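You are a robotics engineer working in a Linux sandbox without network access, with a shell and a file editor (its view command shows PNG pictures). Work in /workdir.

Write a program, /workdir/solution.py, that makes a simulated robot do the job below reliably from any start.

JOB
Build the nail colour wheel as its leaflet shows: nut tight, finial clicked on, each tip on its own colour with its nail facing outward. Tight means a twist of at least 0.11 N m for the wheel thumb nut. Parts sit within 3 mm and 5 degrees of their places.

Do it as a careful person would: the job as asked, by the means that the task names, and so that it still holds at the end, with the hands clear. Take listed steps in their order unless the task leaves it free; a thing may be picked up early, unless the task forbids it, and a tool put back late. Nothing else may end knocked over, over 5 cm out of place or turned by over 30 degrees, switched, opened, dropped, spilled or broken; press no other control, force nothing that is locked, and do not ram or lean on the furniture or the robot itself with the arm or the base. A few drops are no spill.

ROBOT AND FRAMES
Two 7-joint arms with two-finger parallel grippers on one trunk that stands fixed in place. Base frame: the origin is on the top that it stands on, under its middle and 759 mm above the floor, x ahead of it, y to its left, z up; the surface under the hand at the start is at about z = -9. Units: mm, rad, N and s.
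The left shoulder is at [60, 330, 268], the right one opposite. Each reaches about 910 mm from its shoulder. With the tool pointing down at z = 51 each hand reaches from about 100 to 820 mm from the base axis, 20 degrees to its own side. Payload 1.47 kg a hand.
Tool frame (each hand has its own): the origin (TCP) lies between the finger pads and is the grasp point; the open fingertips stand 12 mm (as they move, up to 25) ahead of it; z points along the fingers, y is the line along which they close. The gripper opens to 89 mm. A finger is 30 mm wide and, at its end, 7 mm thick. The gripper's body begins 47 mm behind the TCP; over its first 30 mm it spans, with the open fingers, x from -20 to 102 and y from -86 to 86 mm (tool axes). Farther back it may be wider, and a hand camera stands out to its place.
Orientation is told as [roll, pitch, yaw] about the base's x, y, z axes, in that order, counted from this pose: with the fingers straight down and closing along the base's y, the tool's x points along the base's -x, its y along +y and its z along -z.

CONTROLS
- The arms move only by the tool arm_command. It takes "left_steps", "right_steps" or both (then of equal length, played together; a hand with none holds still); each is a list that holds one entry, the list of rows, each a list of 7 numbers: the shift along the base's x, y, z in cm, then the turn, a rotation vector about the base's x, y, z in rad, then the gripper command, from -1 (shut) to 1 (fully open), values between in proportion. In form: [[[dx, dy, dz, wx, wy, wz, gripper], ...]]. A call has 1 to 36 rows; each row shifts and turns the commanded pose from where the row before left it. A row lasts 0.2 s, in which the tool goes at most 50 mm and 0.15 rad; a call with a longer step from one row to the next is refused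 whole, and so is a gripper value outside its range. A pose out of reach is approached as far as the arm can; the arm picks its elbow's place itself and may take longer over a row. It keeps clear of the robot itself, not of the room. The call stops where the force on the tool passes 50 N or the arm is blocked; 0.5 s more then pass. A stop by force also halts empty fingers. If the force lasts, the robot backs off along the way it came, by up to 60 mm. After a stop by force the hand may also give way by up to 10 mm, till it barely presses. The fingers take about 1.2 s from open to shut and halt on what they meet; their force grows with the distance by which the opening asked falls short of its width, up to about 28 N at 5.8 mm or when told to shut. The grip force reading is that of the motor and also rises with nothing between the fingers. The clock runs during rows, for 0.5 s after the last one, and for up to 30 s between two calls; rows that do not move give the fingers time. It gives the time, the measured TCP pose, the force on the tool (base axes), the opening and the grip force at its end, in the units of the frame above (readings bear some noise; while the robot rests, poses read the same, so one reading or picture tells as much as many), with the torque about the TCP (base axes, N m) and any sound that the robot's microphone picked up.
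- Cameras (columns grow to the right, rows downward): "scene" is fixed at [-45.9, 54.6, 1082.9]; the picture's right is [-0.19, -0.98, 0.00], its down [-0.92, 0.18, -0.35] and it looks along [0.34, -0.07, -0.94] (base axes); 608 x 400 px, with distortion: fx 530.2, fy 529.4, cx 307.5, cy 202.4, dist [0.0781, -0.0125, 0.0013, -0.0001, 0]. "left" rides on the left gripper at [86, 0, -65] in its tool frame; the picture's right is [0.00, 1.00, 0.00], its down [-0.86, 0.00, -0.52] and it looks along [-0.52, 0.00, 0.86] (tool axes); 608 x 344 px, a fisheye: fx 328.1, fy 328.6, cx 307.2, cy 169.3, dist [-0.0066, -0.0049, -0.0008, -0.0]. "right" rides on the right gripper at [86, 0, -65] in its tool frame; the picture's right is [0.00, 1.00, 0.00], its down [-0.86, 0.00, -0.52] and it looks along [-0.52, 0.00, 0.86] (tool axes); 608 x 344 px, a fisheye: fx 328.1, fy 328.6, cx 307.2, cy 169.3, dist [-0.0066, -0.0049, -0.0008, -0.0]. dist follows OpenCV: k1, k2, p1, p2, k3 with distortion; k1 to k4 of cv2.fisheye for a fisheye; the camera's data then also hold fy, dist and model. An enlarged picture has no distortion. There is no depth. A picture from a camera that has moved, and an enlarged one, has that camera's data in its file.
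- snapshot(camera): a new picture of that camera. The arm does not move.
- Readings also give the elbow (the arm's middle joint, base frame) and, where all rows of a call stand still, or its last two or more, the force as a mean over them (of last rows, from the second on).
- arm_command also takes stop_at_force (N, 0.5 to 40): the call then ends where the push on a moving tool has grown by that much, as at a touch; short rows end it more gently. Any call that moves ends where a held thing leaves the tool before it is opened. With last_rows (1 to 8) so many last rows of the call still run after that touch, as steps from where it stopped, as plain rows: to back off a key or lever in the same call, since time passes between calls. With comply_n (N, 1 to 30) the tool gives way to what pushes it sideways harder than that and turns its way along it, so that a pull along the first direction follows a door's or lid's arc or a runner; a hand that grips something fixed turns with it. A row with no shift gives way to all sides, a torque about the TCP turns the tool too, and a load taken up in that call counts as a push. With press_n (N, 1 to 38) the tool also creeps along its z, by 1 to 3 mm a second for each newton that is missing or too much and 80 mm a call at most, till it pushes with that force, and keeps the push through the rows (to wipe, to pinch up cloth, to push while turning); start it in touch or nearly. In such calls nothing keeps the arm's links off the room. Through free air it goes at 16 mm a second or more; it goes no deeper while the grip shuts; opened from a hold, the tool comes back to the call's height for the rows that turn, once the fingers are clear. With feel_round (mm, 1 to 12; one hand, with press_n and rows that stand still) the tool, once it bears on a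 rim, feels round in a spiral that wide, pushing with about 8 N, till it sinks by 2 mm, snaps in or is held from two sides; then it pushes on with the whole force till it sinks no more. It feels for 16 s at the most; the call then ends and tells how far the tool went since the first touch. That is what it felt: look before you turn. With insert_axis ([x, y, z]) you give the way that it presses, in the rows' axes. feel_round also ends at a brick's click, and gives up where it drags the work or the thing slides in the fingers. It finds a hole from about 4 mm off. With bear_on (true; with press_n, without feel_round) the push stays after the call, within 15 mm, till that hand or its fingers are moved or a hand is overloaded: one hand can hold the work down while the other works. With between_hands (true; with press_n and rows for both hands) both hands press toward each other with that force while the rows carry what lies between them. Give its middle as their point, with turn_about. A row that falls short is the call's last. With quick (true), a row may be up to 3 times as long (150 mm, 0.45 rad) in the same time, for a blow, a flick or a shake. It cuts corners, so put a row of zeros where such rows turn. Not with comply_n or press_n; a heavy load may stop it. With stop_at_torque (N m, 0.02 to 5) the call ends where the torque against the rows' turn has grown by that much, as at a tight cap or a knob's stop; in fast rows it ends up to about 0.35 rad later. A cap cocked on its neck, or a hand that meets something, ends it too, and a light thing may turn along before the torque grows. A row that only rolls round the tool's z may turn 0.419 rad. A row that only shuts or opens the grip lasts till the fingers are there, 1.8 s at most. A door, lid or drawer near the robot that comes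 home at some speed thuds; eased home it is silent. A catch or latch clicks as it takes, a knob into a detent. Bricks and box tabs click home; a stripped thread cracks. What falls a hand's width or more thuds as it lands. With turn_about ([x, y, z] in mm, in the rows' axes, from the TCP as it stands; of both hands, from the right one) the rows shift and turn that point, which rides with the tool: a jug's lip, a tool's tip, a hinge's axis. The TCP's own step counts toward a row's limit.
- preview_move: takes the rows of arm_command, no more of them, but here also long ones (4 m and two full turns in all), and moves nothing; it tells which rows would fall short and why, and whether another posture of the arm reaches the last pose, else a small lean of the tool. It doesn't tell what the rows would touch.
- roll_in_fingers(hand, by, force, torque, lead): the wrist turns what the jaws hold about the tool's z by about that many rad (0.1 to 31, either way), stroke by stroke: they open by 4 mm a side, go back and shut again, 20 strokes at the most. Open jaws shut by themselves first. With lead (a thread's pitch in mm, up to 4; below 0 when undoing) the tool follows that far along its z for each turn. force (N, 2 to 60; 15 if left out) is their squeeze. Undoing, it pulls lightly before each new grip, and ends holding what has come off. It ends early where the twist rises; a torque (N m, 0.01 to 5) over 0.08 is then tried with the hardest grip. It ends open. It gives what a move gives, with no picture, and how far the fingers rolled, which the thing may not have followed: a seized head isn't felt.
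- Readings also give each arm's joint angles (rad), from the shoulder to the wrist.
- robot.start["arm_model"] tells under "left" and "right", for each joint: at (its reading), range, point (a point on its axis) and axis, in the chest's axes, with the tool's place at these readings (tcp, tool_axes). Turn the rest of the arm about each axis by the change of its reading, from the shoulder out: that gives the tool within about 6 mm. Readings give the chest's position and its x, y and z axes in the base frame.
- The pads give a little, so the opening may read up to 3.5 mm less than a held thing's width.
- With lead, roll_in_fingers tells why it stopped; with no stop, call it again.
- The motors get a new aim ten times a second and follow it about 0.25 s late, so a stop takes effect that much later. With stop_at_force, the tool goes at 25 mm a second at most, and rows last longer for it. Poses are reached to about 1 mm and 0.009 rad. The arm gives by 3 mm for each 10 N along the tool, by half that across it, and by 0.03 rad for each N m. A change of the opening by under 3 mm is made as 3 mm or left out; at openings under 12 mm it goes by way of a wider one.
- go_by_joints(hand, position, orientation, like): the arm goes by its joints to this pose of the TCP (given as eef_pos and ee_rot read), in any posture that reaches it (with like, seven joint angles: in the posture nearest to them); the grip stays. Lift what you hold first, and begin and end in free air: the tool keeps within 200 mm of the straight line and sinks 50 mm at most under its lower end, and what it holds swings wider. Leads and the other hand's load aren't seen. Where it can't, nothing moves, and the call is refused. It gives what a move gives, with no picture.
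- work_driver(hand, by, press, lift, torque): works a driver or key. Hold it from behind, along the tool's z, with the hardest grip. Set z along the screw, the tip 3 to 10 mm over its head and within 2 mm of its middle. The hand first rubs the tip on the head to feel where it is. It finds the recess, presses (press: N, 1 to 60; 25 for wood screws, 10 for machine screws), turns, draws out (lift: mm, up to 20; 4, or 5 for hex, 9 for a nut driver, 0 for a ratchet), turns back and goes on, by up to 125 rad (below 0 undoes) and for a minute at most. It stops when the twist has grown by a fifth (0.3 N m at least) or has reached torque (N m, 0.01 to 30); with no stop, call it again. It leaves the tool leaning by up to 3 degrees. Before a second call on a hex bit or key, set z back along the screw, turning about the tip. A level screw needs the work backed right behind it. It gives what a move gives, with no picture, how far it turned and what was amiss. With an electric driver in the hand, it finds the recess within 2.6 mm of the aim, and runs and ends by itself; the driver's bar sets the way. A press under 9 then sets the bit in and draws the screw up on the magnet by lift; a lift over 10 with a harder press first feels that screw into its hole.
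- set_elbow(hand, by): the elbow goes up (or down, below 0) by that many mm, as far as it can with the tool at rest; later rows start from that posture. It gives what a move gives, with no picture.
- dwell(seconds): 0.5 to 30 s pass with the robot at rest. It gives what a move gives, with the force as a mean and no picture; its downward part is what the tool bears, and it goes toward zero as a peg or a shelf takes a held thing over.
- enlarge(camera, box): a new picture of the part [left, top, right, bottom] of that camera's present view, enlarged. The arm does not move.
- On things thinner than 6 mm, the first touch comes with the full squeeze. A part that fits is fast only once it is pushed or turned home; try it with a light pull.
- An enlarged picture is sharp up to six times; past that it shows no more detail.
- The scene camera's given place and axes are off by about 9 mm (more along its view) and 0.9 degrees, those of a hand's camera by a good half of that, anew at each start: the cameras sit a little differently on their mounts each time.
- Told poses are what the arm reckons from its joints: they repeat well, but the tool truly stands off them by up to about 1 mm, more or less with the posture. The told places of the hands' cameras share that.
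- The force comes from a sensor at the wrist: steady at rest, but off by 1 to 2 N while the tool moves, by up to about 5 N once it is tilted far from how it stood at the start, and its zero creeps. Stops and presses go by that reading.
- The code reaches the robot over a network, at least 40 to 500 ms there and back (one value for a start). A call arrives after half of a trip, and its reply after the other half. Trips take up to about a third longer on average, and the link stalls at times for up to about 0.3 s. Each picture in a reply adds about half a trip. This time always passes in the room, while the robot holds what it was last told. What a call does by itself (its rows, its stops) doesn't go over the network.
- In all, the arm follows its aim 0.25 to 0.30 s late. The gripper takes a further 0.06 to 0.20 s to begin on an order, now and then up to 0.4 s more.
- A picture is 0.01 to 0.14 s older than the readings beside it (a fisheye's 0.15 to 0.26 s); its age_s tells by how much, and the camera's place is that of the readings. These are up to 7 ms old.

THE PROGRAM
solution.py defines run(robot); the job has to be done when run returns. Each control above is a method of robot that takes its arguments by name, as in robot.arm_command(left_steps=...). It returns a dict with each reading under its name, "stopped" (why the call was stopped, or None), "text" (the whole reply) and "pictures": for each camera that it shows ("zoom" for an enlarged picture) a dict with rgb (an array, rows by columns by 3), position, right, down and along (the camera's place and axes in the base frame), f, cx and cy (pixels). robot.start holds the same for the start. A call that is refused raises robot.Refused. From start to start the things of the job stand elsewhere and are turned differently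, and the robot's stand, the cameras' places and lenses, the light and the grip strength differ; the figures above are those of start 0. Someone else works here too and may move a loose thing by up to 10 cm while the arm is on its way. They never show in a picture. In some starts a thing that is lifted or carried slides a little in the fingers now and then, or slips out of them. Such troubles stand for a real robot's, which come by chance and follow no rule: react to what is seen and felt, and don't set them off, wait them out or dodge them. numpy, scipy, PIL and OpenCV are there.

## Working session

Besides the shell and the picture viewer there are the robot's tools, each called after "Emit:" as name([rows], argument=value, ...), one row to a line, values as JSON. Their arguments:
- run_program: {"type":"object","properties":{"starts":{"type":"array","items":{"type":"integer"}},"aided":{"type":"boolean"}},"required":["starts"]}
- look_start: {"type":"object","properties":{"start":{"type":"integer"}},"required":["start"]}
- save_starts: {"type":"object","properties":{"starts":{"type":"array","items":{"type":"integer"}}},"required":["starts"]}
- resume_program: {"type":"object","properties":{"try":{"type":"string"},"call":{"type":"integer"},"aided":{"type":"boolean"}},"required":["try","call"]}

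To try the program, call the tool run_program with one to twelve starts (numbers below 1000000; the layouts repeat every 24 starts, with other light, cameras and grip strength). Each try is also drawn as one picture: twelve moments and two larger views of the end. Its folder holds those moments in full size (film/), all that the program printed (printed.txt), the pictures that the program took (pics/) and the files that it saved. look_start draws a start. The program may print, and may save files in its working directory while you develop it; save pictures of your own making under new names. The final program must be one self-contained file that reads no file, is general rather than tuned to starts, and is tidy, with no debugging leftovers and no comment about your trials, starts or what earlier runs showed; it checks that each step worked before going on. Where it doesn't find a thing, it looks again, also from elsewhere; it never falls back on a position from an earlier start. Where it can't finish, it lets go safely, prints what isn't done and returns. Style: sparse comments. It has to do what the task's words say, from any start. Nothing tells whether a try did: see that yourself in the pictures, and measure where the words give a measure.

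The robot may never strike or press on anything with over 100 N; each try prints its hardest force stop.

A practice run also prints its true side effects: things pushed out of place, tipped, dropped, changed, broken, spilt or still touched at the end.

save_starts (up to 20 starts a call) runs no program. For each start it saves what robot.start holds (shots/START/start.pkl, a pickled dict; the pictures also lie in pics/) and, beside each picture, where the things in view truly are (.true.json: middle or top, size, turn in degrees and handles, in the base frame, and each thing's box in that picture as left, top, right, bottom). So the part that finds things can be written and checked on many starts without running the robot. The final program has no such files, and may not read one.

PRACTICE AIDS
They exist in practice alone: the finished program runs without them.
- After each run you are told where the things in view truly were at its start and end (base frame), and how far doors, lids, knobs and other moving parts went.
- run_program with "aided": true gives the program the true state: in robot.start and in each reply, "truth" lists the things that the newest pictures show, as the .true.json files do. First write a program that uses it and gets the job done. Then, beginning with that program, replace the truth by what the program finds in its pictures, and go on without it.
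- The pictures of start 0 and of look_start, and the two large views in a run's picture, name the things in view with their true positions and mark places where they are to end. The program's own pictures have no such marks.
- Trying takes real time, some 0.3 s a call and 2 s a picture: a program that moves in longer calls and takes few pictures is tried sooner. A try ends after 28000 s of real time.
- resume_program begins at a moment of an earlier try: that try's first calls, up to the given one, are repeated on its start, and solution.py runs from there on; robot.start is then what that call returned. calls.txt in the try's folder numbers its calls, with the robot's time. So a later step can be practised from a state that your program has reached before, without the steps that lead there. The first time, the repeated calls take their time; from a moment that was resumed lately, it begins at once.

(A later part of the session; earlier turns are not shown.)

```bash
cd /workdir && cat dev/src/00_geometry.py dev/src/10_shapes.py dev/src/11_parts.py dev/src/20_views.py
```

```text
"""Builds the nail colour wheel: collar, wheel, nut and finial on the foot, then the ten tips.

Poses are 4x4 matrices in the base frame (mm, rad). A part's origin is the middle of its underside.
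"""
import contextlib
import copy
import functools
import itertools
from collections import Counter, namedtuple

import cv2
import numpy as np
from scipy import ndimage
from scipy.spatial import cKDTree
from scipy.spatial.transform import Rotation

X, Y, Z = np.eye(3)


# ---------------------------------------------------------------- geometry

def norm(v):
    return np.linalg.norm(v, axis=-1)


def unit(v):
    return v / np.maximum(norm(v), 1e-9)[..., None]


def dot(a, b):
    return np.einsum('...i,...i->...', a, b)


def wrap(angle):
    return (angle + np.pi) % (2 * np.pi) - np.pi


def ramp(value, low, high):
    return np.clip((value - low) / (high - low), 0, 1)


def around(count):
    return np.arange(count) * 2 * np.pi / count


def grid(*axes):
    return np.stack(np.meshgrid(*axes, indexing='ij'), -1).reshape(-1, len(axes)).astype(float)


def frame(position=(0, 0, 0), axes=np.eye(3)):
    pose = np.eye(4)
    pose[:3, :3], pose[:3, 3] = axes, position
    return pose


def turn(vector):
    return frame(axes=cv2.Rodrigues(np.asarray(vector, float))[0])


def inverse(pose):
    return frame(-pose[:3, 3] @ pose[:3, :3], pose[:3, :3].T)


def place(pose, points):
    return np.asarray(points) @ pose[:3, :3].T + pose[:3, 3]


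def rotation_between(a, b):
    return Rotation.from_matrix(b[:3, :3] @ a[:3, :3].T).as_rotvec()


def blend(a, b, share):
    return frame(a[:3, 3] + (b - a)[:3, 3] * share, (turn(rotation_between(a, b) * share) @ a)[:3, :3])


def is_near(a, b, distance, angle):
    return norm((a - b)[:3, 3]) < distance and norm(rotation_between(a, b)) < angle


def tilt_of(pose):
    return np.arccos(np.clip(pose[2, 2], -1, 1))


def bearing(v):
    return np.arctan2(v[1], v[0])


def segment_distance(points, a, b):
    along = np.clip((points - a) @ (b - a) / ((b - a) @ (b - a)), 0, 1)
    return norm(points - a - along[:, None] * (b - a))


def box_corners(box):
    return grid(*np.transpose(box))


class Trouble(Exception):
    """A step that did not work out."""


class NoWay(Trouble):
    """A pose that the arm cannot get to."""


class Gone(Trouble):
    """A part that has been looked for in vain."""
# ---------------------------------------------------------------- the parts' shapes

DIRECTIONS = 8
WHITE, LACQUER, GOLD, PINK, DARK, GREY = range(DIRECTIONS, DIRECTIONS + 6)


def lathe(profile, sides=36, at=(0, 0, 0)):
    """A stack of rings from (radius, height) pairs."""
    a = around(sides)
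    return np.array([np.column_stack([r * np.cos(a), r * np.sin(a), np.full(sides, z)])
                     for r, z in profile]) + at


def slab(half_x, half_y, heights):
    return np.array([[(half_x, half_y, z), (-half_x, half_y, z), (-half_x, -half_y, z), (half_x, -half_y, z)]
                     for z in heights], float)


class Shape:
    """Edges and painted spots of a thing, for matching it against pictures."""

    def __init__(self, step, profile=None):
        self.step = step
        self.profile = None if profile is None else np.array(profile, float)
        self.blade = None
        self.crease = 0.5
        self.edges = np.zeros((0, 4, 3))
        self.spots = np.zeros((0, 2, 3))
        self.paints = np.zeros(0, int)

    def add_edges(self, starts, ends, normals, other_normals):
        a, b, n, m = (v.reshape(-1, 3) for v in np.broadcast_arrays(starts, ends, normals, other_normals))
        pieces = np.ceil(norm(b - a) / self.step).astype(int)
        k = np.repeat(np.arange(len(a)), pieces)
        share = np.concatenate([(np.arange(count) + 0.5) / max(count, 1) for count in pieces])
        rows = np.stack([a[k] + (b - a)[k] * share[:, None], (b - a)[k] / pieces[k, None], n[k], m[k]], 1)
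        self.edges = np.concatenate([self.edges, rows])
        points = self.edges[:, 0]
        self.middle = Z * (points[:, 2].min() + points[:, 2].max()) / 2
        self.radius = norm(points - self.middle).max()
        self.cloud = points[np.unique(np.round(points / (1.5 * self.step)), axis=0, return_index=True)[1]]

    def add_line(self, points, normal=Z):
        points = np.asarray(points, float)
        self.add_edges(points, np.roll(points, -1, 0), normal, normal)

    def add_spots(self, points, normals, paint):
        rows = np.stack(np.broadcast_arrays(np.asarray(points, float), normals), -2).reshape(-1, 2, 3)
        self.spots = np.concatenate([self.spots, rows])
        self.paints = np.concatenate([self.paints, np.full(len(rows), paint)])

    def add_solid(self, rings, paint=None):
        ahead = np.roll(rings, -1, 1)
        faces = unit(np.cross(ahead[:-1] - rings[1:], ahead[1:] - rings[:-1]))
        cap = np.broadcast_to(Z, rings[:1].shape)
        capped = np.concatenate([-cap, faces, cap])
        self.add_edges(rings, ahead, capped[:-1], capped[1:] * 0.999)
        before = len(self.edges)
        self.add_edges(rings[:-1], rings[1:], np.roll(faces, 1, 1), faces * 0.999)
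        if paint:
            self.add_spots(self.edges[before::5, 0], self.edges[before::5, 2], paint)
            for ring, normal in ((rings[0], -Z), (rings[-1], Z)):
                self.add_spots(0.7 * ring[::3] + 0.3 * ring.mean(0), normal, paint)

    def hidden(self, points, eye):
        if self.profile is None:
            return np.zeros(len(points), bool)
        ray = points[:, None] + unit(eye - points)[:, None] * np.geomspace(1, 2 * self.radius, 20)[:, None]
        wall = np.interp(ray[..., 2], self.profile[:, 1], self.profile[:, 0], left=0, right=0)
        hidden = (np.hypot(ray[..., 0], ray[..., 1]) < wall - 0.25).any(1)
        if self.blade is not None:
            half, rim, spine = (np.interp(ray[..., 2], self.blade[:, 0], column) for column in self.blade.T[1:])
            depth = ray[..., 0] + 0.45 - spine - (rim - spine) * np.minimum((ray[..., 1] / half) ** 2, 1)
            k, j = np.nonzero(depth[:, :-1] * depth[:, 1:] < 0)
            hit = ray[k, j] + (ray[k, j + 1] - ray[k, j]) * (depth[k, j] / (depth[k, j] - depth[k, j + 1]))[:, None]
            hidden[k[abs(hit[:, 1]) < np.interp(hit[:, 2], *self.blade.T[:2], 0, 0) - 0.3]] = True
        return hidden

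    def outline(self, pose, eye):
        """Visible edge pieces: their middles, their normals across the sight line, their lengths."""
        eye = place(inverse(pose), eye)
        points, tangents, first, second = self.edges.transpose(1, 0, 2)
        a, b = dot(first, eye - points) > 0, dot(second, eye - points) > 0
        fold = dot(first, second)
        k = np.flatnonzero((a != b) | (a & ((fold < self.crease) | (fold > 0.9999))))
        k = k[~self.hidden(points[k], eye)]
        across = np.cross(tangents[k], unit(eye - points[k]))
        return place(pose, points[k]), unit(across) @ pose[:3, :3].T, norm(across)

    def patches(self, pose, eye):
        """Visible painted spots: their places, their paints, how squarely they are seen."""
        eye = place(inverse(pose), eye)
        points, normals = self.spots.transpose(1, 0, 2)
        facing = dot(normals, unit(eye - points))
        k = np.flatnonzero(facing > 0.2)
        k = k[~self.hidden(points[k], eye)]
        return place(pose, points[k]), self.paints[k], facing[k]


def turned_shape(profile, paint, bore=0, step=2, sides=36):
    shape = Shape(step, profile)
    shape.add_solid(lathe(profile, sides), paint)
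    if bore:
        shape.add_line(lathe([(bore, 0)], 16)[0], -Z)
    return shape


def bored_shape(profile, bore):
    shape = turned_shape(profile, GOLD, bore)
    shape.add_line(lathe([(bore, profile[-1][1])], 16)[0])
    return shape
TIP_BASE = [(9, 0), (9, 17.8), (6.1, 21)]
# Rows of (height, half width, x of the rims, x of the spine).
NAIL = [(21.1, 6.6, 0.5, 2.6), (26, 7.7, 0.8, 3.0), (31, 7.8, 0.8, 3.5), (36, 7.75, 0.8, 3.5),
        (41, 7.0, 0.65, 3.1), (45.5, 5.2, 0.15, 1.7), (49.5, 1.75, -0.5, 0.0)]


def tip_shape():
    """The nail's outer face looks along x."""
    shape = turned_shape(TIP_BASE, WHITE, 3.2)
    shape.blade, shape.crease = np.array(NAIL), -1
    across = np.linspace(-1, 1, 7)
    faces = np.array([np.column_stack([spine + (rim - spine) * across ** 2, across * half, np.full(7, z)])
                      for z, half, rim, spine in NAIL])
    shape.add_solid(np.concatenate([faces, faces[:, ::-1] - 0.9 * X], 1), LACQUER)
    return shape


def blank_tip_shape():
    """A tip whose turn about its own axis is not known yet."""
    shape = turned_shape(TIP_BASE, WHITE)
    for normal in np.vstack([np.eye(3), -np.eye(3)]):
        shape.add_spots(grid([0], [0], np.linspace(27, 46, 40)), normal, LACQUER)
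    shape.middle, shape.radius = 24.75 * Z, 26
    return shape


def wheel_shape():
    shape = Shape(4, [(80, 0), (80, 4.9), (16, 5), (16, 22)])
    shape.add_solid(lathe([(80, 0), (80, PLATE)], 120))
    shape.add_solid(lathe([(16, PLATE), (16, 22)], 30), WHITE)
    shape.add_line(lathe([(4.3, 22)], 16)[0])
    for spin in around(10):
        arcs = [[(r * np.cos(a), r * np.sin(a), PLATE) for a in np.linspace(-1, 1, n) * way * (np.pi / 10 - 1.5 / r)]
                for r, n, way in ((77.8, 11, 1), (36, 6, -1))]
        shape.add_line(place(turn(Z * spin), np.vstack(arcs)))
        shape.add_spots(place(turn(Z * spin), grid([48, 70], [-8, 8], [PLATE])), Z, LACQUER)
        shape.add_solid(place(turn(Z * spin), lathe([(3.1, 0), (3.1, 9.7), (1.5, 11.7)], 12, (PEG_RING, 0, PLATE))))
    return shape


def board_shape():
    shape = Shape(20)
    shape.add_line(slab(*BOARD[:2], [0])[0])
    shape.add_spots(grid(np.linspace(-360, 360, 13), [-85, 0, 85], [0]), Z, GREY)
    return shape


def leaflet_shape():
    """The card's outline, its frames and its drawings; the origin is the middle of its lower edge."""
    def on_card(points):
        return np.array(points) @ np.array([X, CARD_UP])

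    shape, front = Shape(15), np.cross(X, CARD_UP)
    for normal in (front, -front):
        shape.add_line(on_card([(-210, 0), (210, 0), (210, 304), (-210, 304)]), normal)
    for x, low, high in ((201, 5.5, 272), (67, 5.5, 272), (201, 94.5, 184)):
        shape.add_line(on_card([(-x, low), (x, low), (x, high), (-x, high)]), front)
    for x, v, width, height in ((135, 231, 22, 12), (135, 44, 24, 24), (0, 44, 28, 20), (-135, 207, 18, 10)):
        shape.add_spots(on_card([(x + width * np.cos(a), v + height * np.sin(a)) for a in around(6)]), front, LACQUER)
    shape.add_spots(on_card(grid([-190, -78, -55, 55, 80, 190], [30, 160, 215, 245])), front, WHITE)
    shape.cloud = np.vstack([on_card(grid(np.arange(-210, 211, 14), np.arange(0, 305, 12.5))),
                             on_card(grid(np.arange(-210, 211, 5), [2, 8])),
                             grid([-127, 127], [90, 135, 180], np.arange(0, 240, 30))])
    return shape


PLATE, PEG_RING, PEG_HEIGHT, POST_HEIGHT = 5.0, 64.0, 11.7, 94.0
BOARD = np.array([380.0, 100.0, 8.0])
CARD_UP = unit(np.array([0, 0.489, 0.872]))
SHAPES = {
    'foot': turned_shape([(60, 0), (60, 11.2), (56.2, 15), (4, 16), (4, 67), (3, 67.1), (3, 93), (2.1, 94)],
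                         DARK, step=4, sides=60),
    'collar': bored_shape([(12, 0), (12, 30)], 4.3),
    'wheel': wheel_shape(),
    'nut': bored_shape([(7.5, 0), (7.5, 4.8), (12.75, 4.9), (12.75, 15)], 3.4),
    'finial': turned_shape([(9, 0), (9, 11.7), (12.6, 19.7), (12.1, 22.4), (8.8, 30.2), (6.5, 32)], PINK, 3.4),
    'post': turned_shape([(3, 84), (3, 93), (2.1, 94)], None, step=0.7),
    'tip': tip_shape(),
    'blank tip': blank_tip_shape(),
    'board': board_shape(),
    'leaflet': leaflet_shape(),
}
SMALL = {'collar': GOLD, 'nut': GOLD, 'finial': PINK, 'tip': LACQUER}
# The wheel's colours, counterclockwise from above, as shares of white.
SHADES = {'yellow': (1.09, 0.97, 0.30), 'green': (0.35, 0.69, 0.44), 'teal': (0.29, 0.78, 0.79),
          'blue': (0.30, 0.45, 0.84), 'purple': (0.53, 0.34, 0.73), 'pink': (1.08, 0.70, 0.85),
          'brown': (0.48, 0.35, 0.30), 'black': (0.27, 0.27, 0.28), 'red': (0.82, 0.25, 0.27),
          'orange': (1.07, 0.55, 0.31)}
LEAFLET_ORDER = ('foot', 'collar', 'wheel', 'nut', 'finial', 'teal', 'green', 'yellow', 'orange', 'red',
                 'black', 'brown', 'pink', 'purple', 'blue')


class Part:
    def __init__(self, name, pose):
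        self.name, self.pose = name, pose
        self.kind = 'tip' if name in SHADES else name
        self.shape = SHAPES[self.kind]

    @property
    def middle(self):
        return place(self.pose, self.shape.middle)

    @property
    def cloud(self):
        return place(self.pose, self.shape.cloud)

    def solids(self):
        """Its convex pieces."""
        if self.kind not in ('foot', 'wheel'):
            return [self.cloud]
        wide = norm(self.shape.cloud[:, :2]) > 20
        return [self.cloud[wide], self.cloud[~wide]]
# ---------------------------------------------------------------- pictures

class Camera:
    """What has been learnt about a hand camera: its mounting error and its colour cast."""

    def __init__(self):
        self.error = np.zeros(6)
        self.gain = np.ones(3)

    def correction(self):
        return frame(self.error[:3]) @ turn(self.error[3:])


class View:
    def __init__(self, picture, camera, fingers=()):
        self.rgb = np.asarray(picture['rgb'], np.uint8)
        self.camera = camera
        axes = np.column_stack([picture[name] for name in ('right', 'down', 'along')])
        self.told = frame(picture['position'], axes)
        self.f = float(picture['f'])
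        self.centre = np.array([picture['cx'], picture['cy']], float)
        self.open = np.ones(self.rgb.shape[:2], np.uint8)
        for corners in fingers:
            self.cover(corners)

    @property
    def pose(self):
        return self.told @ self.camera.correction()

    @property
    def eye(self):
        return self.pose[:3, 3]

    def project(self, points):
        q = place(inverse(self.pose), points)
        return q[..., :2] / np.maximum(q[..., 2:], 10) * self.f + self.centre

    def rays(self, pixels):
        return unit(np.column_stack([(pixels - self.centre) / self.f, np.ones(len(pixels))]))

    def pixel_size(self, point):
        return place(inverse(self.pose), point)[2] / self.f

    def cover(self, corners):
        """Leaves out what the hull of these points hides."""
        hull = cv2.convexHull(self.project(corners).astype(np.int32))
        cv2.fillConvexPoly(self.open, hull, 0)

    def without(self, solids):
        other = copy.copy(self)
        other.open = self.open.copy()
        for corners in solids:
            other.cover(corners + unit(corners - corners.mean(0)))
        return other

    def shows(self, points):
        return sample(self.open, self.project(points), cv2.INTER_NEAREST) > 0

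    def colours(self):
        return self.rgb * self.camera.gain.astype(np.float32)

    def reduced(self, scale, pixels=None):
        """A copy of the picture, or of the part that holds the given pixels, at a coarser scale."""
        size = np.array(self.open.shape[::-1])
        low, high = (0 * size, size) if pixels is None else np.clip([pixels.min(0), pixels.max(0)], 0, size)
        scale = min(scale, 1)
        shape = tuple(np.maximum((high - low) * scale, 4).astype(int))
        warp = np.column_stack([np.eye(2), -low]) * scale
        small = copy.copy(self)
        small.rgb = cv2.warpAffine(cv2.GaussianBlur(self.rgb, (0, 0), 0.4 / scale), warp, shape)
        small.open = cv2.warpAffine(self.open, warp, shape, flags=cv2.INTER_NEAREST)
        small.f, small.centre = self.f * scale, (self.centre - low) * scale
        return small


def sample(image, pixels, mode=cv2.INTER_LINEAR):
    spots = np.asarray(pixels, np.float32)
    if not spots.size:
        return np.zeros(spots.shape[:-1] + image.shape[2:], image.dtype)
    shaped = spots.reshape(-1, *spots.shape[-2:]) if spots.ndim > 1 else spots[None, None]
    return cv2.remap(image, shaped, None, mode).reshape(spots.shape[:-1] + image.shape[2:])


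def top_view(views, height, size=3.0):
    """The table as if seen from far above, pieced together from many pictures."""
    x, y = np.arange(-350, 1050, size), np.arange(1200, -1200, -size)
    points = grid(y, x, [height])[:, [1, 0, 2]].reshape(len(y), len(x), 3)
    total, weights = np.zeros(points.shape, np.float32), np.full(points.shape[:2], 1e-9, np.float32)
    for view in views:
        colours, pixels = cv2.GaussianBlur(view.colours(), (0, 0), 1.2), view.project(points)
        weight = sample(cv2.blur(view.open * 1.0, (61, 61), borderType=cv2.BORDER_CONSTANT) ** 8 * view.open, pixels)
        total += sample(colours, pixels) * (200 / np.percentile(colours, 90) * weight)[..., None]
        weights += weight
    picture = dict(rgb=np.clip(total / weights[..., None], 0, 255), position=(x[0], y[0], height + 1e5),
                   right=X, down=-Y, along=-Z, f=1e5 / size, cx=0, cy=0)
    top = View(picture, Camera())
    top.open = cv2.erode((weights > 1e-3).astype(np.uint8), np.ones((5, 5)))
    return top


MOUNT_SPREAD = np.array([4, 4, 6, 0.008, 0.008, 0.008])


def matched_rays(views):
    """Features seen twice, as rows of (view, other view, ray, other ray)."""
    sift = cv2.SIFT_create(1000, contrastThreshold=0.008, sigma=2.0, enable_precise_upscale=True)
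    found = []
    for view in views:
        keys, marks = sift.detectAndCompute(cv2.cvtColor(view.rgb, cv2.COLOR_RGB2GRAY), view.open)
        found.append((view.rays(np.reshape([key.pt for key in keys], (-1, 2))), marks))
    rows = []
    for i, j in itertools.combinations(range(len(views)), 2):
        if min(len(found[i][0]), len(found[j][0])) > 10 and 50 < norm(views[i].eye - views[j].eye) < 420:
            pairs = cv2.BFMatcher().knnMatch(found[i][1], found[j][1], k=2)
            good = [a for a, b in pairs if a.distance < 0.7 * b.distance]
            if len(good) >= 12:
                rows += [(i, j, *found[i][0][m.queryIdx], *found[j][0][m.trainIdx]) for m in good]
    return np.reshape(rows, (-1, 8))


def crossings(views, rows):
    """Where each pair of rays comes closest, and the angle by which they miss."""
    poses = np.array([view.pose for view in views])
    first, second = poses[rows[:, 0].astype(int)], poses[rows[:, 1].astype(int)]
    a = np.einsum('nij,nj->ni', first[:, :3, :3], rows[:, 2:5])
    b = np.einsum('nij,nj->ni', second[:, :3, :3], rows[:, 5:8])
    base, across = second[:, :3, 3] - first[:, :3, 3], np.cross(a, b)
    depth = dot(np.cross(base, b), across) / np.maximum(dot(across, across), 1e-9)
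    return first[:, :3, 3] + a * depth[:, None], dot(base, unit(across)) / np.maximum(depth, 1)


def calibrate_on_scene(views, cameras):
    """Corrects the cameras so that their pictures agree; returns the scene points found."""
    for camera in cameras:
        pixels = np.vstack([v.rgb[::8, ::8].reshape(-1, 3) for v in views if v.camera is camera])
        pixels = pixels[(pixels.min(1) > 110) & (pixels.max(1) < 245)]
        camera.gain = 1 / np.median(pixels / pixels.mean(1, keepdims=True), axis=0)
    rows = matched_rays(views)
    points, miss = crossings(views, rows)
    off_robot = np.hypot(points[:, 0] - SHOULDER[0], abs(points[:, 1]) - SHOULDER[1]) > 90
    rows = rows[(abs(miss) < 0.04) & (points[:, 2] > -60) & (points[:, 2] < 290) & off_robot]
    prior = np.tile(MOUNT_SPREAD, len(cameras)) ** -2.0
    for scale in np.geomspace(0.02, 0.001, 14):
        miss = crossings(views, rows)[1]
        slopes = []
        for camera, k in itertools.product(cameras, range(6)):
            camera.error[k] += 1e-4
            slopes.append((crossings(views, rows)[1] - miss) / 1e-4)
            camera.error[k] -= 1e-4
        weighted = np.array(slopes) / (scale ** 2 + miss ** 2) / 10
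        errors = np.concatenate([camera.error for camera in cameras])
        errors -= np.linalg.solve(weighted @ np.transpose(slopes) + np.diag(prior),
                                  weighted @ miss + prior * errors)
        for camera, error in zip(cameras, errors.reshape(-1, 6)):
            camera.error = error
    points, miss = crossings(views, rows)
    return points[abs(miss) < 0.002]
```

```bash
cd /workdir && cat dev/src/30_fit.py dev/src/40_arm.py
```

```text
# ---------------------------------------------------------------- fitting shapes to pictures

Fit = namedtuple('Fit', 'score pose')
FREE = (5, 5, 5, 0.3, 0.3, 0.3)
LEVEL = (5, 5, 5, 1e-4, 1e-4, 0.3)
NEUTRAL = 0.3


def slopes(image, sigma):
    smooth = cv2.GaussianBlur(image, (0, 0), sigma) * np.float32(sigma)
    return [cv2.Sobel(smooth, -1, *order, scale=1 / 8) for order in ((1, 0), (0, 1))]


@functools.lru_cache(maxsize=7)
def slopes_of(view, sigma):
    return slopes(view.colours(), sigma)


def edges_near(view, points, normals, reach, sigma):
    """Picture edges across each outline point: their offsets (mm) and how clear they are (0 to 1)."""
    pixels = view.project(points)
    across = view.project(points + normals) - pixels
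    scale, across = norm(across), unit(across)
    half = int(reach * scale.mean()) + 4
    steps = np.arange(-half, half + 1)
    strip = pixels[:, None] + across[:, None] * steps[:, None]
    gx, gy = (sample(image, strip) for image in slopes_of(view, sigma))
    nx, ny = across.T[:, :, None, None]
    rise, drift = norm(gx * nx + gy * ny), norm(gy * nx - gx * ny)
    before, after = np.roll(rise, 1, 1), np.roll(rise, -1, 1)
    peaks = (rise > before) & (rise >= after) & (abs(steps) < half) & (sample(view.open, strip) > 0)
    crest = np.maximum(rise - ndimage.grey_opening(rise, (1, 13)) - 1.5 * drift, 0) * peaks
    offsets = steps + 0.5 * (after - before) / np.maximum(2 * rise - before - after, 1e-3) * peaks
    return offsets / scale[:, None], crest / (crest + 3.0)


def refine(shape, pose, views, reach=2.0, spread=FREE, camera=None):
    """Pulls the outline onto the pictures' edges; the score is the share of it that they bear out.

    The spread says how far the pose may stray. Each picture may shift a little, as the arm's own
    reckoning does; a camera that is given has its mounting error adjusted as well.
    """
    mount = MOUNT_SPREAD / 5 if camera else np.full(6, 1e-6)
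    prior = np.concatenate([spread, mount, np.full(2 * len(views), 0.2)]) ** -2.0
    sigmas = [round(np.clip(0.22 / view.pixel_size(place(pose, shape.middle)), 0.9, 2.2), 1) for view in views]
    moved, strips = np.zeros(len(prior)), []
    for slack in [*np.geomspace(reach, 0.25, 6), 0.25]:
        middle, strips = place(pose, shape.middle), []
        for k, view, sigma in zip(range(12, len(prior), 2), views, sigmas):
            axes, eye = view.pose[:3, :3], view.eye
            points, normals, lengths = shape.outline(frame(axes[:, :2] @ moved[k:k + 2]) @ pose, eye)
            shown = view.shows(points)
            if shown.any():
                points, normals = points[shown], normals[shown]
                width = np.hypot(slack, 0.7 * view.pixel_size(middle))
                gains = np.zeros((len(points), len(prior)))
                gains[:, :12] = np.hstack([normals, np.cross(points - middle, normals),
                                           -normals @ axes, -np.cross(points - eye, normals) @ axes])
                gains[:, k:k + 2] = normals @ axes[:, :2]
                strips.append((gains, lengths[shown], width, *edges_near(view, points, normals, 2.5 * width, sigma)))
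        step = np.zeros(len(prior))
        for _ in range(4):
            stiffness, pull = np.diag(prior), -prior * moved
            for gains, lengths, width, offsets, clear in strips:
                votes = clear ** 2 * np.exp(-0.5 * ((offsets - (gains @ step)[:, None]) / width) ** 2)
                weight = lengths / (votes.sum(1) + 0.15) / (4 * width ** 2)
                stiffness = stiffness + (gains.T * weight * votes.sum(1)) @ gains
                pull = pull + gains.T @ (weight * dot(votes, offsets))
            step = np.linalg.solve(stiffness, pull)
        moved += step
        pose = frame(middle + step[:3]) @ turn(step[3:6]) @ frame(-middle) @ pose
        if camera:
            camera.error = camera.error + step[6:12]
    found = sum(lengths @ (clear * np.exp(-0.5 * (offsets / width) ** 2)).max(1)
                for _, lengths, width, offsets, clear in strips)
    return Fit(found / (sum(strip[1].sum() for strip in strips) + shape.radius), pose)


def best(fits):
    return max(fits, key=lambda fit: fit.score)


def paint_maps(view):
    """How well each pixel goes with each paint, in the order of the paints' numbers."""
    hue, saturation, value = cv2.split(cv2.cvtColor(cv2.GaussianBlur(view.colours(), (0, 0), 0.7), cv2.COLOR_RGB2HSV))
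    saturation *= value / (value + 12)
    light = value / np.median(value[view.open > 0] if view.open.any() else value)
    coloured, dark = ramp(saturation, 0.14, 0.28), ramp(light, 0.8, 0.45)
    return [(1 - coloured) * ramp(light, 0.6, 1.0), np.maximum(coloured, dark),
            ramp(saturation, 0.25, 0.45) * ramp(abs(hue - 42), 28, 16), coloured * ramp(abs(hue - 330), 30, 18),
            (1 - coloured) * ramp(light, 0.8, 0.25), (1 - coloured) * ramp(abs(light - 0.63), 0.25, 0.12)]


def cue_maps(view, slack):
    """Edge maps by direction, then the paint maps; neutral where the picture shows nothing."""
    gx, gy = slopes(view.colours(), 0.8)
    maps = []
    for angle in around(2 * DIRECTIONS)[:DIRECTIONS]:
        c, s = np.float32(np.cos(angle)), np.float32(np.sin(angle))
        rise = norm(gx * c + gy * s)
        rise = np.maximum(rise - 0.8 * norm(gy * c - gx * s) - 0.7 * cv2.blur(rise, (5, 5)), 0)
        maps.append(cv2.dilate(rise / (rise + 2), disc(slack)))
    maps = (np.array(maps + paint_maps(view), np.float32) - NEUTRAL) * view.open + NEUTRAL
    return np.pad(maps, ((0, 0), (1, 1), (1, 1)), constant_values=NEUTRAL)


def spread_over(weights, count):
    return np.searchsorted(np.cumsum(weights), (np.arange(count) + 0.5) / count * weights.sum())[:len(weights) * count]


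def cue_scores(view, layers, layer, points, shifts):
    """The mean of the cues at these points in the camera's frame, for each shift."""
    x, y, z = points.T[:, None] + shifts.T[:, :, None]
    z = np.float32(view.f) / np.maximum(z, 10)
    column, row = (np.clip(v * z + np.float32(c + 1.5), 0, limit - 1).astype(np.int32)
                   for v, c, limit in zip((x, y), view.centre, layers.shape[:0:-1]))
    return layers.ravel().take((layer * layers.shape[1] + row) * layers.shape[2] + column).mean(1)


def search(shape, views, turns, spots, size, keep=1, cues=40, slack=1):
    """Tries the shape's middle at all the spots in all the turns, at `size` mm a pixel."""
    centre = spots.mean(0)
    bounds = box_corners([spots.min(0) - shape.radius - 12, spots.max(0) + shape.radius + 12])
    views = [view.reduced(view.pixel_size(centre) / size, view.project(bounds))
             for view in views if view.pixel_size(centre) > 0.02]
    maps, fits = [cue_maps(view, slack) for view in views], []
    for rotation in turns:
        pose, scores = frame(centre) @ rotation @ frame(-shape.middle), np.zeros(len(spots))
        for view, layers in zip(views, maps):
            axes, eye = view.pose[:3, :3], view.eye
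            points, normals, lengths = shape.outline(pose, eye)
            k = spread_over(lengths, cues)
            across = view.project(points[k] + normals[k]) - view.project(points[k])
            painted, paints, facing = shape.patches(pose, eye)
            j = spread_over(facing, cues // 2)
            layer = np.concatenate([np.round(bearing(across.T) / np.pi * DIRECTIONS).astype(int) % DIRECTIONS, paints[j]])
            near = ((np.vstack([points[k], painted[j]]) - eye) @ axes).astype(np.float32)
            shifts = ((spots - centre) @ axes).astype(np.float32)
            scores += np.concatenate([cue_scores(view, layers, layer, near, some)
                                      for some in np.array_split(shifts, len(spots) // 2000 + 1)]) / len(views)
        fits.append(Fit(scores.max(), frame(spots[scores.argmax()] - centre) @ pose))
    return sorted(fits, key=lambda fit: -fit.score)[:keep]


def block(centre, reach, step):
    """Spots on a lattice round a centre."""
    return centre + grid(*(np.arange(-(r // step), r // step + 1) * step for r in np.broadcast_to(reach, 3)))


def spins(count, span=2 * np.pi, start=np.eye(4)):
    return [frame(axes=start[:3, :3]) @ turn(Z * span * ((k + 0.5) / count - 0.5)) for k in range(count)]


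def leanings(degrees, count):
    """Turns that tilt the axis by each of these angles, toward up to `count` sides."""
    return [turn(Z * side) @ turn(Y * tilt) for tilt in np.radians(degrees)
            for side in around(max(1, round(count * np.sin(tilt))))]


def likely_kinds(views, point):
    """The small parts whose colours show near a point."""
    spots = block(point, 15, 3)
    views = [view.reduced(view.pixel_size(point), view.project(block(point, 40, 40))) for view in views]
    shares = np.mean([[sample(layer, view.project(spots)).mean() for layer in paint_maps(view)] for view in views], 0)
    return [kind for kind, paint in SMALL.items() if shares[paint - DIRECTIONS] > (0.01 if kind == 'tip' else 0.1)]


def spun(pose, views, keep):
    """The likeliest turns of a tip about its own axis."""
    shape = SHAPES['tip']
    return search(shape, views, spins(14, start=pose), block(place(pose, shape.middle), 3.6, 1.2), 1.0, keep)


def rough_shape(kind):
    return SHAPES['blank tip' if kind == 'tip' else kind]


def rough_fit(kind, views, point):
    shape = rough_shape(kind)
    spots = block(point, (12, 12, 12), 2.4)
    fits = [search(shape, views, leanings([tilt], 20), spots, 1.8, cues=24)[0] for tilt in (0, 80 if kind == 'finial' else 90)]
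    if kind == 'tip':
        fits = [spun(fit.pose, views, 1)[0] for fit in fits]
    fit = best(refine(SHAPES[kind], fit.pose, views, 1.5) for fit in fits)
    return Fit(fit.score * ramp(paint_share(SHAPES[kind], fit.pose, views), 0, 0.25), fit.pose)


def close_fit(kind, views, point, reach=10):
    """The best pose of a small part whose middle lies within reach of the point."""
    shape = rough_shape(kind)
    turns = leanings([0, 25, 50, 70, 90, 110] + ([135, 180] if kind in ('nut', 'finial') else []), 24)
    poses = [fit.pose for fit in search(shape, views, turns, block(point, reach, 2.5), 1.5, keep=4, cues=30)]
    poses += [search(shape, views, [rotation], block(point, reach, 1.5), 1.0)[0].pose
              for rotation in (turns[0], turns[-1])]
    if kind == 'nut':
        poses += [pose @ frame(19.9 * Z) @ turn(X * np.pi) for pose in poses]
    if kind == 'tip':
        poses = [fit.pose for pose in poses for fit in spun(pose, views, 2)]
    pose = best(refine(SHAPES[kind], pose, views, 1.5) for pose in poses).pose
    if kind == 'collar' and tilt_of(pose) > 1.7:
        pose = pose @ frame(2 * shape.middle) @ turn(X * np.pi)
    return polished(kind, pose, views)


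def levelled(shape, pose):
    return frame(place(pose, shape.middle)) @ turn(Z * bearing(pose[:3, 0])) @ frame(-shape.middle)


def polished(kind, pose, views):
    """Refines a pose; a tip is also tried turned a little and turned round."""
    shape = SHAPES[kind]
    spin = (0, -0.3, 0.3, np.pi - 0.25, np.pi, np.pi + 0.25) if kind == 'tip' else (0,)
    pose = best(refine(shape, pose @ turn(Z * angle), views, 1.2) for angle in spin).pose
    if tilt_of(pose) < 0.03:
        return refine(shape, levelled(shape, pose), views, 0.5, LEVEL)
    return refine(shape, pose, views, 0.5)


def large_fit(kind, views, point, reach, overview=None):
    """The best pose of the foot or the wheel; the wheel's x axis runs through its first colour."""
    shape = SHAPES[kind]
    turns = spins(4, np.pi / 5) if kind == 'wheel' else spins(1)
    pose = search(shape, overview or views, turns, block(point, reach, 4.5), 4.5 if overview else 2.5, cues=60, slack=1 if overview else 3)[0].pose
    score, pose = refine(shape, refine(shape, pose, views, 5).pose, views)
    if kind == 'wheel':
        pose = min((pose @ turn(Z * spin) for spin in around(10)), key=lambda p: wheel_misfit(p, views))
    return Fit(score, pose)


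def paint_share(shape, pose, views):
    """How well the colours go with the shape's paints, by the paint that goes worst."""
    shares = {}
    for view in views:
        points, paints, _ = shape.patches(pose, view.eye)
        view = view.reduced(2 * view.pixel_size(pose[:3, 3]), view.project(block(pose[:3, 3], 3 * shape.radius, 3 * shape.radius)))
        shown, maps = view.shows(points), paint_maps(view)
        for paint in set(paints[shown]):
            shares.setdefault(paint, []).extend(sample(maps[paint - DIRECTIONS], view.project(points[shown & (paints == paint)])))
    return min((np.mean(values) for values in shares.values()), default=0.0)


def colour_at(views, points):
    pixels = [sample(view.rgb, view.project(points))[view.shows(points)] * view.camera.gain for view in views]
    return np.median(np.vstack(pixels), axis=0) if any(map(len, pixels)) else None


def shade_misfit(colour, shade):
    """How badly a colour goes with a shade, whatever the light and the gloss on it."""
    paint = np.array(SHADES[shade])
    scatter = 0.015 ** 2 * np.eye(3) + 0.25 ** 2 * np.outer(paint, paint) + 0.12 ** 2
    miss = colour - 0.75 * paint - 0.08
    return np.log1p(miss @ np.linalg.solve(scatter, miss) / 4)


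def wheel_misfit(pose, views):
    white = colour_at(views, place(pose, lathe([(27, PLATE)])[0]))
    colours = [colour_at(views, place(pose @ turn(Z * spin), grid([44, 52, 73], [-8, 0, 8], [PLATE])))
               for spin in around(10)]
    if white is None or all(colour is None for colour in colours):
        return np.inf
    return np.mean([shade_misfit(colour / white, shade) for colour, shade in zip(colours, SHADES) if colour is not None])


def shade_misfits(pose, views):
    """How badly a tip's nail goes with each shade, judged against its white base."""
    misfits, total = np.zeros(len(SHADES)), 1e-9
    for view in views:
        points, paints, facing = SHAPES['tip'].patches(pose, view.eye)
        nail, base = (colour_at([view], points[paints == paint]) for paint in (LACQUER, WHITE))
        if nail is not None and base is not None:
            weight = facing[(paints == LACQUER) & view.shows(points)].sum()
            misfits += weight * np.array([shade_misfit(nail / base, shade) for shade in SHADES])
            total += weight
    return dict(zip(SHADES, misfits / total))


def widely_coloured(view, scale):
    colours = view.colours()
    chroma = np.ptp(colours, axis=2) / (colours.max(2) + 12) > 0.2
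    return cv2.morphologyEx(chroma.astype(np.uint8), cv2.MORPH_OPEN, disc(36 / scale))


def standing_out(view, height):
    """How much each pixel differs from its wider surroundings; large coloured things are left out."""
    colours = view.colours()
    scale = (view.eye[2] - height) / view.f
    view.open &= 1 - cv2.dilate(widely_coloured(view, scale), disc(30 / scale))
    behind = cv2.medianBlur(view.rgb, int(35 / scale) * 2 + 1) * view.camera.gain
    change = (colours - behind) / (behind.mean(2, keepdims=True) + 20)
    change = abs(change.mean(2)) + 2 * np.ptp(change, axis=2)
    change = cv2.morphologyEx(change.astype(np.float32), cv2.MORPH_OPEN, disc(5 / scale))
    return cv2.GaussianBlur(ramp(change, 0.1, 0.45), (0, 0), 3.5 / scale)


def disc(diameter):
    return cv2.getStructuringElement(cv2.MORPH_ELLIPSE, (int(diameter / 2) * 2 + 1,) * 2)
# ---------------------------------------------------------------- the arms

SHOULDER = np.array([60.0, 330.0, 268.0])
UPPER_ARM, FOREARM, WRIST_BACK, WRIST_OFFSET = 297.7, 351.2, 247.0, 76.0
OPEN = 89.0
POINT_DOWN = frame(axes=np.diag([-1.0, 1.0, -1.0]))
HAND_CAMERA = frame((86, 0, -65), np.column_stack([Y, (-0.8563, 0, -0.5165), (-0.5165, 0, 0.8563)]))
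LOOK_DOWN = 0.54
LONGEST_LEG = np.array([1.3, 250, 500, 4, 1.2, 1.2])
Posture = namedtuple('Posture', 'links strain')


def fingertip(gap):
    """How far the fingertips stand ahead of the TCP."""
    return np.sqrt(55 ** 2 - ((gap - 17) / 2) ** 2) - 29.7


def paired(boxes):
    return np.sort(np.concatenate([boxes, np.multiply(boxes, (1, -1, 1))]), axis=1)


def finger_boxes(gap):
    """Pads, back plates and knuckles, as opposite corners in the tool's frame."""
    y, z = gap / 2, fingertip(gap)
    return paired([[(-16, y, z - 41), (16, y + 7.5, z)], [(-10, y, z - 50), (10, y + 15, z - 9)],
                   [(-11, y, -28), (11, y + 27, -21)], [(-11, y, -35), (11, y + 38, -28)]])


def body_boxes(gap):
    """Links, body and camera, with a few millimetres to spare."""
    return np.array([*paired([[(-13, 10, -80), (13, gap / 2 + 52, -35)]]), [(-30, -56, -160), (42, 56, -45)],
                     [(-60, -22, -125), (0, 22, -80)], [(0, -22, -135), (115, 22, -60)]])


def tool_pose(position, yaw, pitch=0.0, roll=0.0):
    return frame(position) @ turn(Z * yaw) @ turn(Y * pitch) @ turn(X * roll) @ POINT_DOWN


class Arm:
    """One arm. Its free moves run in polar coordinates about the shoulder:
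    (azimuth, radius, height, wrist turn, pitch, roll)."""

    def __init__(self, robot, name):
        self.robot, self.name = robot, name
        self.side = 1 if name == 'left' else -1
        self.shoulder = SHOULDER * (1, self.side, 1)
        self.camera = Camera()
        self.lens = robot.start['pictures'][name]
        self.reply = robot.start
        self.opening = OPEN
        self.aim = self.pose
        self.held = self.hold = None

    def reading(self, name):
        return np.array(self.reply[f'{self.name}_{name}'], float)

    @property
    def pose(self):
        return tool_pose(self.reading('eef_pos'), *self.reading('ee_rot')[::-1])

    @property
    def gap(self):
        return float(self.reading('finger_gap'))

    @property
    def joints(self):
        return self.reading('joint angles')

    @property
    def load(self):
        return None if self.held is None else place(self.hold, self.held.shape.cloud)

    @property
    def grasp(self):
        return inverse(self.hold)

    def distance(self, points):
        return norm((points - self.shoulder)[..., :2])

    def polar(self, pose):
        yaw, pitch, roll = Rotation.from_matrix((pose @ POINT_DOWN)[:3, :3]).as_euler('ZYX')
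        offset = pose[:3, 3] - self.shoulder
        azimuth = wrap(bearing(offset) - 0.3 * self.side) + 0.3 * self.side
        return np.array([azimuth, norm(offset[:2]), pose[2, 3], wrap(yaw - azimuth - np.pi), pitch, roll])

    def here(self):
        now = self.polar(self.aim)
        joint = self.side * self.joints[6]
        now[3] = joint + wrap(now[3] - joint)
        return now

    def pose_at(self, polar):
        azimuth, radius, height, wrist, pitch, roll = polar
        spot = self.shoulder[:2] + radius * np.array([np.cos(azimuth), np.sin(azimuth)])
        return tool_pose((*spot, height), azimuth + wrist + np.pi, pitch, roll)

    def posture(self, pose):
        """Hand, wrist and elbow points with the elbow up, and how awkward that is; None out of reach."""
        along = pose[:3, 2]
        knuckle = place(pose, -WRIST_BACK * Z)
        out = offset = unit((knuckle - self.shoulder) * (1, 1, 0))
        for _ in range(2):
            wrist = knuckle - WRIST_OFFSET * unit(offset - (offset @ along) * along)
            span = wrist - self.shoulder
            length = norm(span)
            if not 135 < length < 690 or span @ out < 80:
                return None
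            out = unit(span * (1, 1, 0))
            bend = (UPPER_ARM ** 2 + length ** 2 - FOREARM ** 2) / (2 * UPPER_ARM * length)
            rise = np.arcsin(span[2] / length) + np.arccos(min(bend, 1))
            elbow = self.shoulder + UPPER_ARM * (np.cos(rise) * out + np.sin(rise) * Z)
            slope = np.arctan2((wrist - elbow) @ out, elbow[2] - wrist[2]) - 0.22
            offset = np.sin(slope) * out - np.cos(slope) * Z
        kink = slope - np.arctan2(along @ out, -along[2]) + 0.5 * abs(out[0] * along[1] - out[1] * along[0])
        twist = abs(wrap(bearing(pose[:3, 1]) - bearing(out) + np.pi / 2))
        if length > 622 or kink < 0.2 or twist > 2.85:
            return None
        strain = 2 * ramp(length, 250, 135) + ramp(length, 590, 622) + 2 * ramp(kink, 0.5, 0.2) + 2 * ramp(twist, 1.5, 2.9) ** 2
        return Posture(np.array([place(pose, -170 * Z), knuckle, wrist, elbow]), strain)

    def between(self, waypoints, shift=46.0, angle=0.14):
        """Poses along polar waypoints, no more than one step apart."""
        poses = []
        for a, b in zip(waypoints, waypoints[1:]):
            d = b - a
            size = max(norm(np.array([d[0] * max(a[1], b[1]), d[1], d[2]])) / shift,
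                       (np.hypot(d[0] + d[3], d[4]) + abs(d[5])) / angle)
            if size > 1e-6:
                poses += [self.pose_at(a + d * share) for share in np.linspace(0, 1, int(size) + 2)[1:]]
        return poses

    def steps(self, poses):
        grip = 2 * self.opening / OPEN - 1
        rows = [[float(v) for v in (*(b[:3, 3] - a[:3, 3]) / 10, *rotation_between(a, b), grip)]
                for a, b in zip([self.aim, *poses], poses)]
        return {f'{self.name}_steps': [rows]}

    def play(self, poses, **options):
        """Goes through the poses and comes to rest; returns why that was stopped, or None."""
        poses = poses + [poses[-1] if poses else self.aim] * 2
        for first in range(0, len(poses), 36):
            batch = poses[first:first + 36]
            self.reply = self.robot.arm_command(**self.steps(batch), **options)
            self.track(batch[-1], self.reply['stopped'])
            if self.reply['stopped']:
                return self.reply['stopped']
            if 'press_n' not in options and not is_near(self.pose, batch[-1], 8, 0.06):
                raise NoWay('the arm fell short of its pose')
        return None

    def track(self, aim, stopped):
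        """Rows add to a commanded pose that is not told, so it is reckoned from the measured one."""
        on_course = not stopped and is_near(aim, self.pose, 1.8, 0.02)
        self.aim = blend(aim, self.pose, 0.25 if on_course else 1)

    def control(self, name, **arguments):
        self.reply = getattr(self.robot, name)(hand=self.name, **arguments)
        self.track(self.aim, self.reply['stopped'])
        return self.reply['text']

    def can_follow(self, waypoints):
        poses = self.between(waypoints, 150, 0.5)
        poses = poses[::-(len(poses) // 37 + 1)][::-1]
        try:
            return 'fall short' not in self.robot.preview_move(**self.steps(poses or [self.aim]))['text']
        except self.robot.Refused:
            return False

    def follow(self, waypoints, is_roomy=lambda pose: True):
        for a, b in zip(waypoints, waypoints[1:]):
            stops = np.linspace(a, b, int(max(abs(b - a) / LONGEST_LEG) + 0.999) + 1)
            for leg in zip(stops, stops[1:]):
                if self.play(self.between(leg)):
                    raise Trouble(self.reply['stopped'])
                self.raise_elbow()
                if abs(self.joints[2]) > 0.55 and not self.is_wound_up() and is_roomy(self.aim):
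                    self.square_up()

    def is_wound_up(self):
        return abs(self.joints[2]) > 1.6 or abs(self.joints[4]) > 2

    def raise_elbow(self):
        """The planning takes the elbow to be up, but it drifts sideways as the arm moves."""
        posture = self.posture(self.aim)
        if posture and norm(posture.links[-1] - self.reading('elbow')) > 70:
            self.control('set_elbow', by=250)

    def square_up(self):
        """Untwists the upper arm and the forearm; the hand ends where it is."""
        swing, lift, twist, elbow = self.joints[:4]
        like = [wrap(swing + twist), lift * np.cos(twist), 0, elbow, 0, 1.3, self.side * self.polar(self.aim)[3]]
        self.control('go_by_joints', position=self.reading('eef_pos').tolist(),
                     orientation=self.reading('ee_rot').tolist(), like=[float(angle) for angle in like])

    def move(self, goal, step=25.0, **options):
        """Goes in a straight line; returns why that was stopped, or None."""
        shift, rotation = goal[:3, 3] - self.aim[:3, 3], rotation_between(self.aim, goal)
        shares = np.linspace(0, 1, int(max(norm(shift) / step, norm(rotation) / 0.1)) + 2)[1:]
        return self.play([blend(self.aim, goal, share) for share in shares], **options)

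    def grip(self, opening):
        self.opening = opening
        self.play([self.aim])

    def picture(self, box, between_fingers=False):
        reply = self.robot.enlarge(camera=self.name, box=[int(v) for v in box])
        boxes = finger_boxes(self.gap)
        if between_fingers:
            boxes[:, 0, 0] = 7
        return View(reply['pictures']['zoom'], self.camera, [place(self.pose, box_corners(b)) for b in boxes])

    def zoom(self, point, radius, between_fingers=False):
        """An enlarged picture of what lies within the radius of a point."""
        q = place(inverse(self.pose @ HAND_CAMERA @ self.camera.correction()), point)
        f, size = self.lens['f'], np.shape(self.lens['rgb'])[1::-1]
        pixel = unit(q[:2]) * np.arctan2(norm(q[:2]), q[2]) * f + (self.lens['cx'], self.lens['cy'])
        half = int(np.clip(f * np.arctan(radius / norm(q)), 51, 150))
        pixel = np.clip(np.round(pixel), half, np.subtract(size, half))
        return self.picture([*(pixel - half), *(pixel + half)], between_fingers)
```

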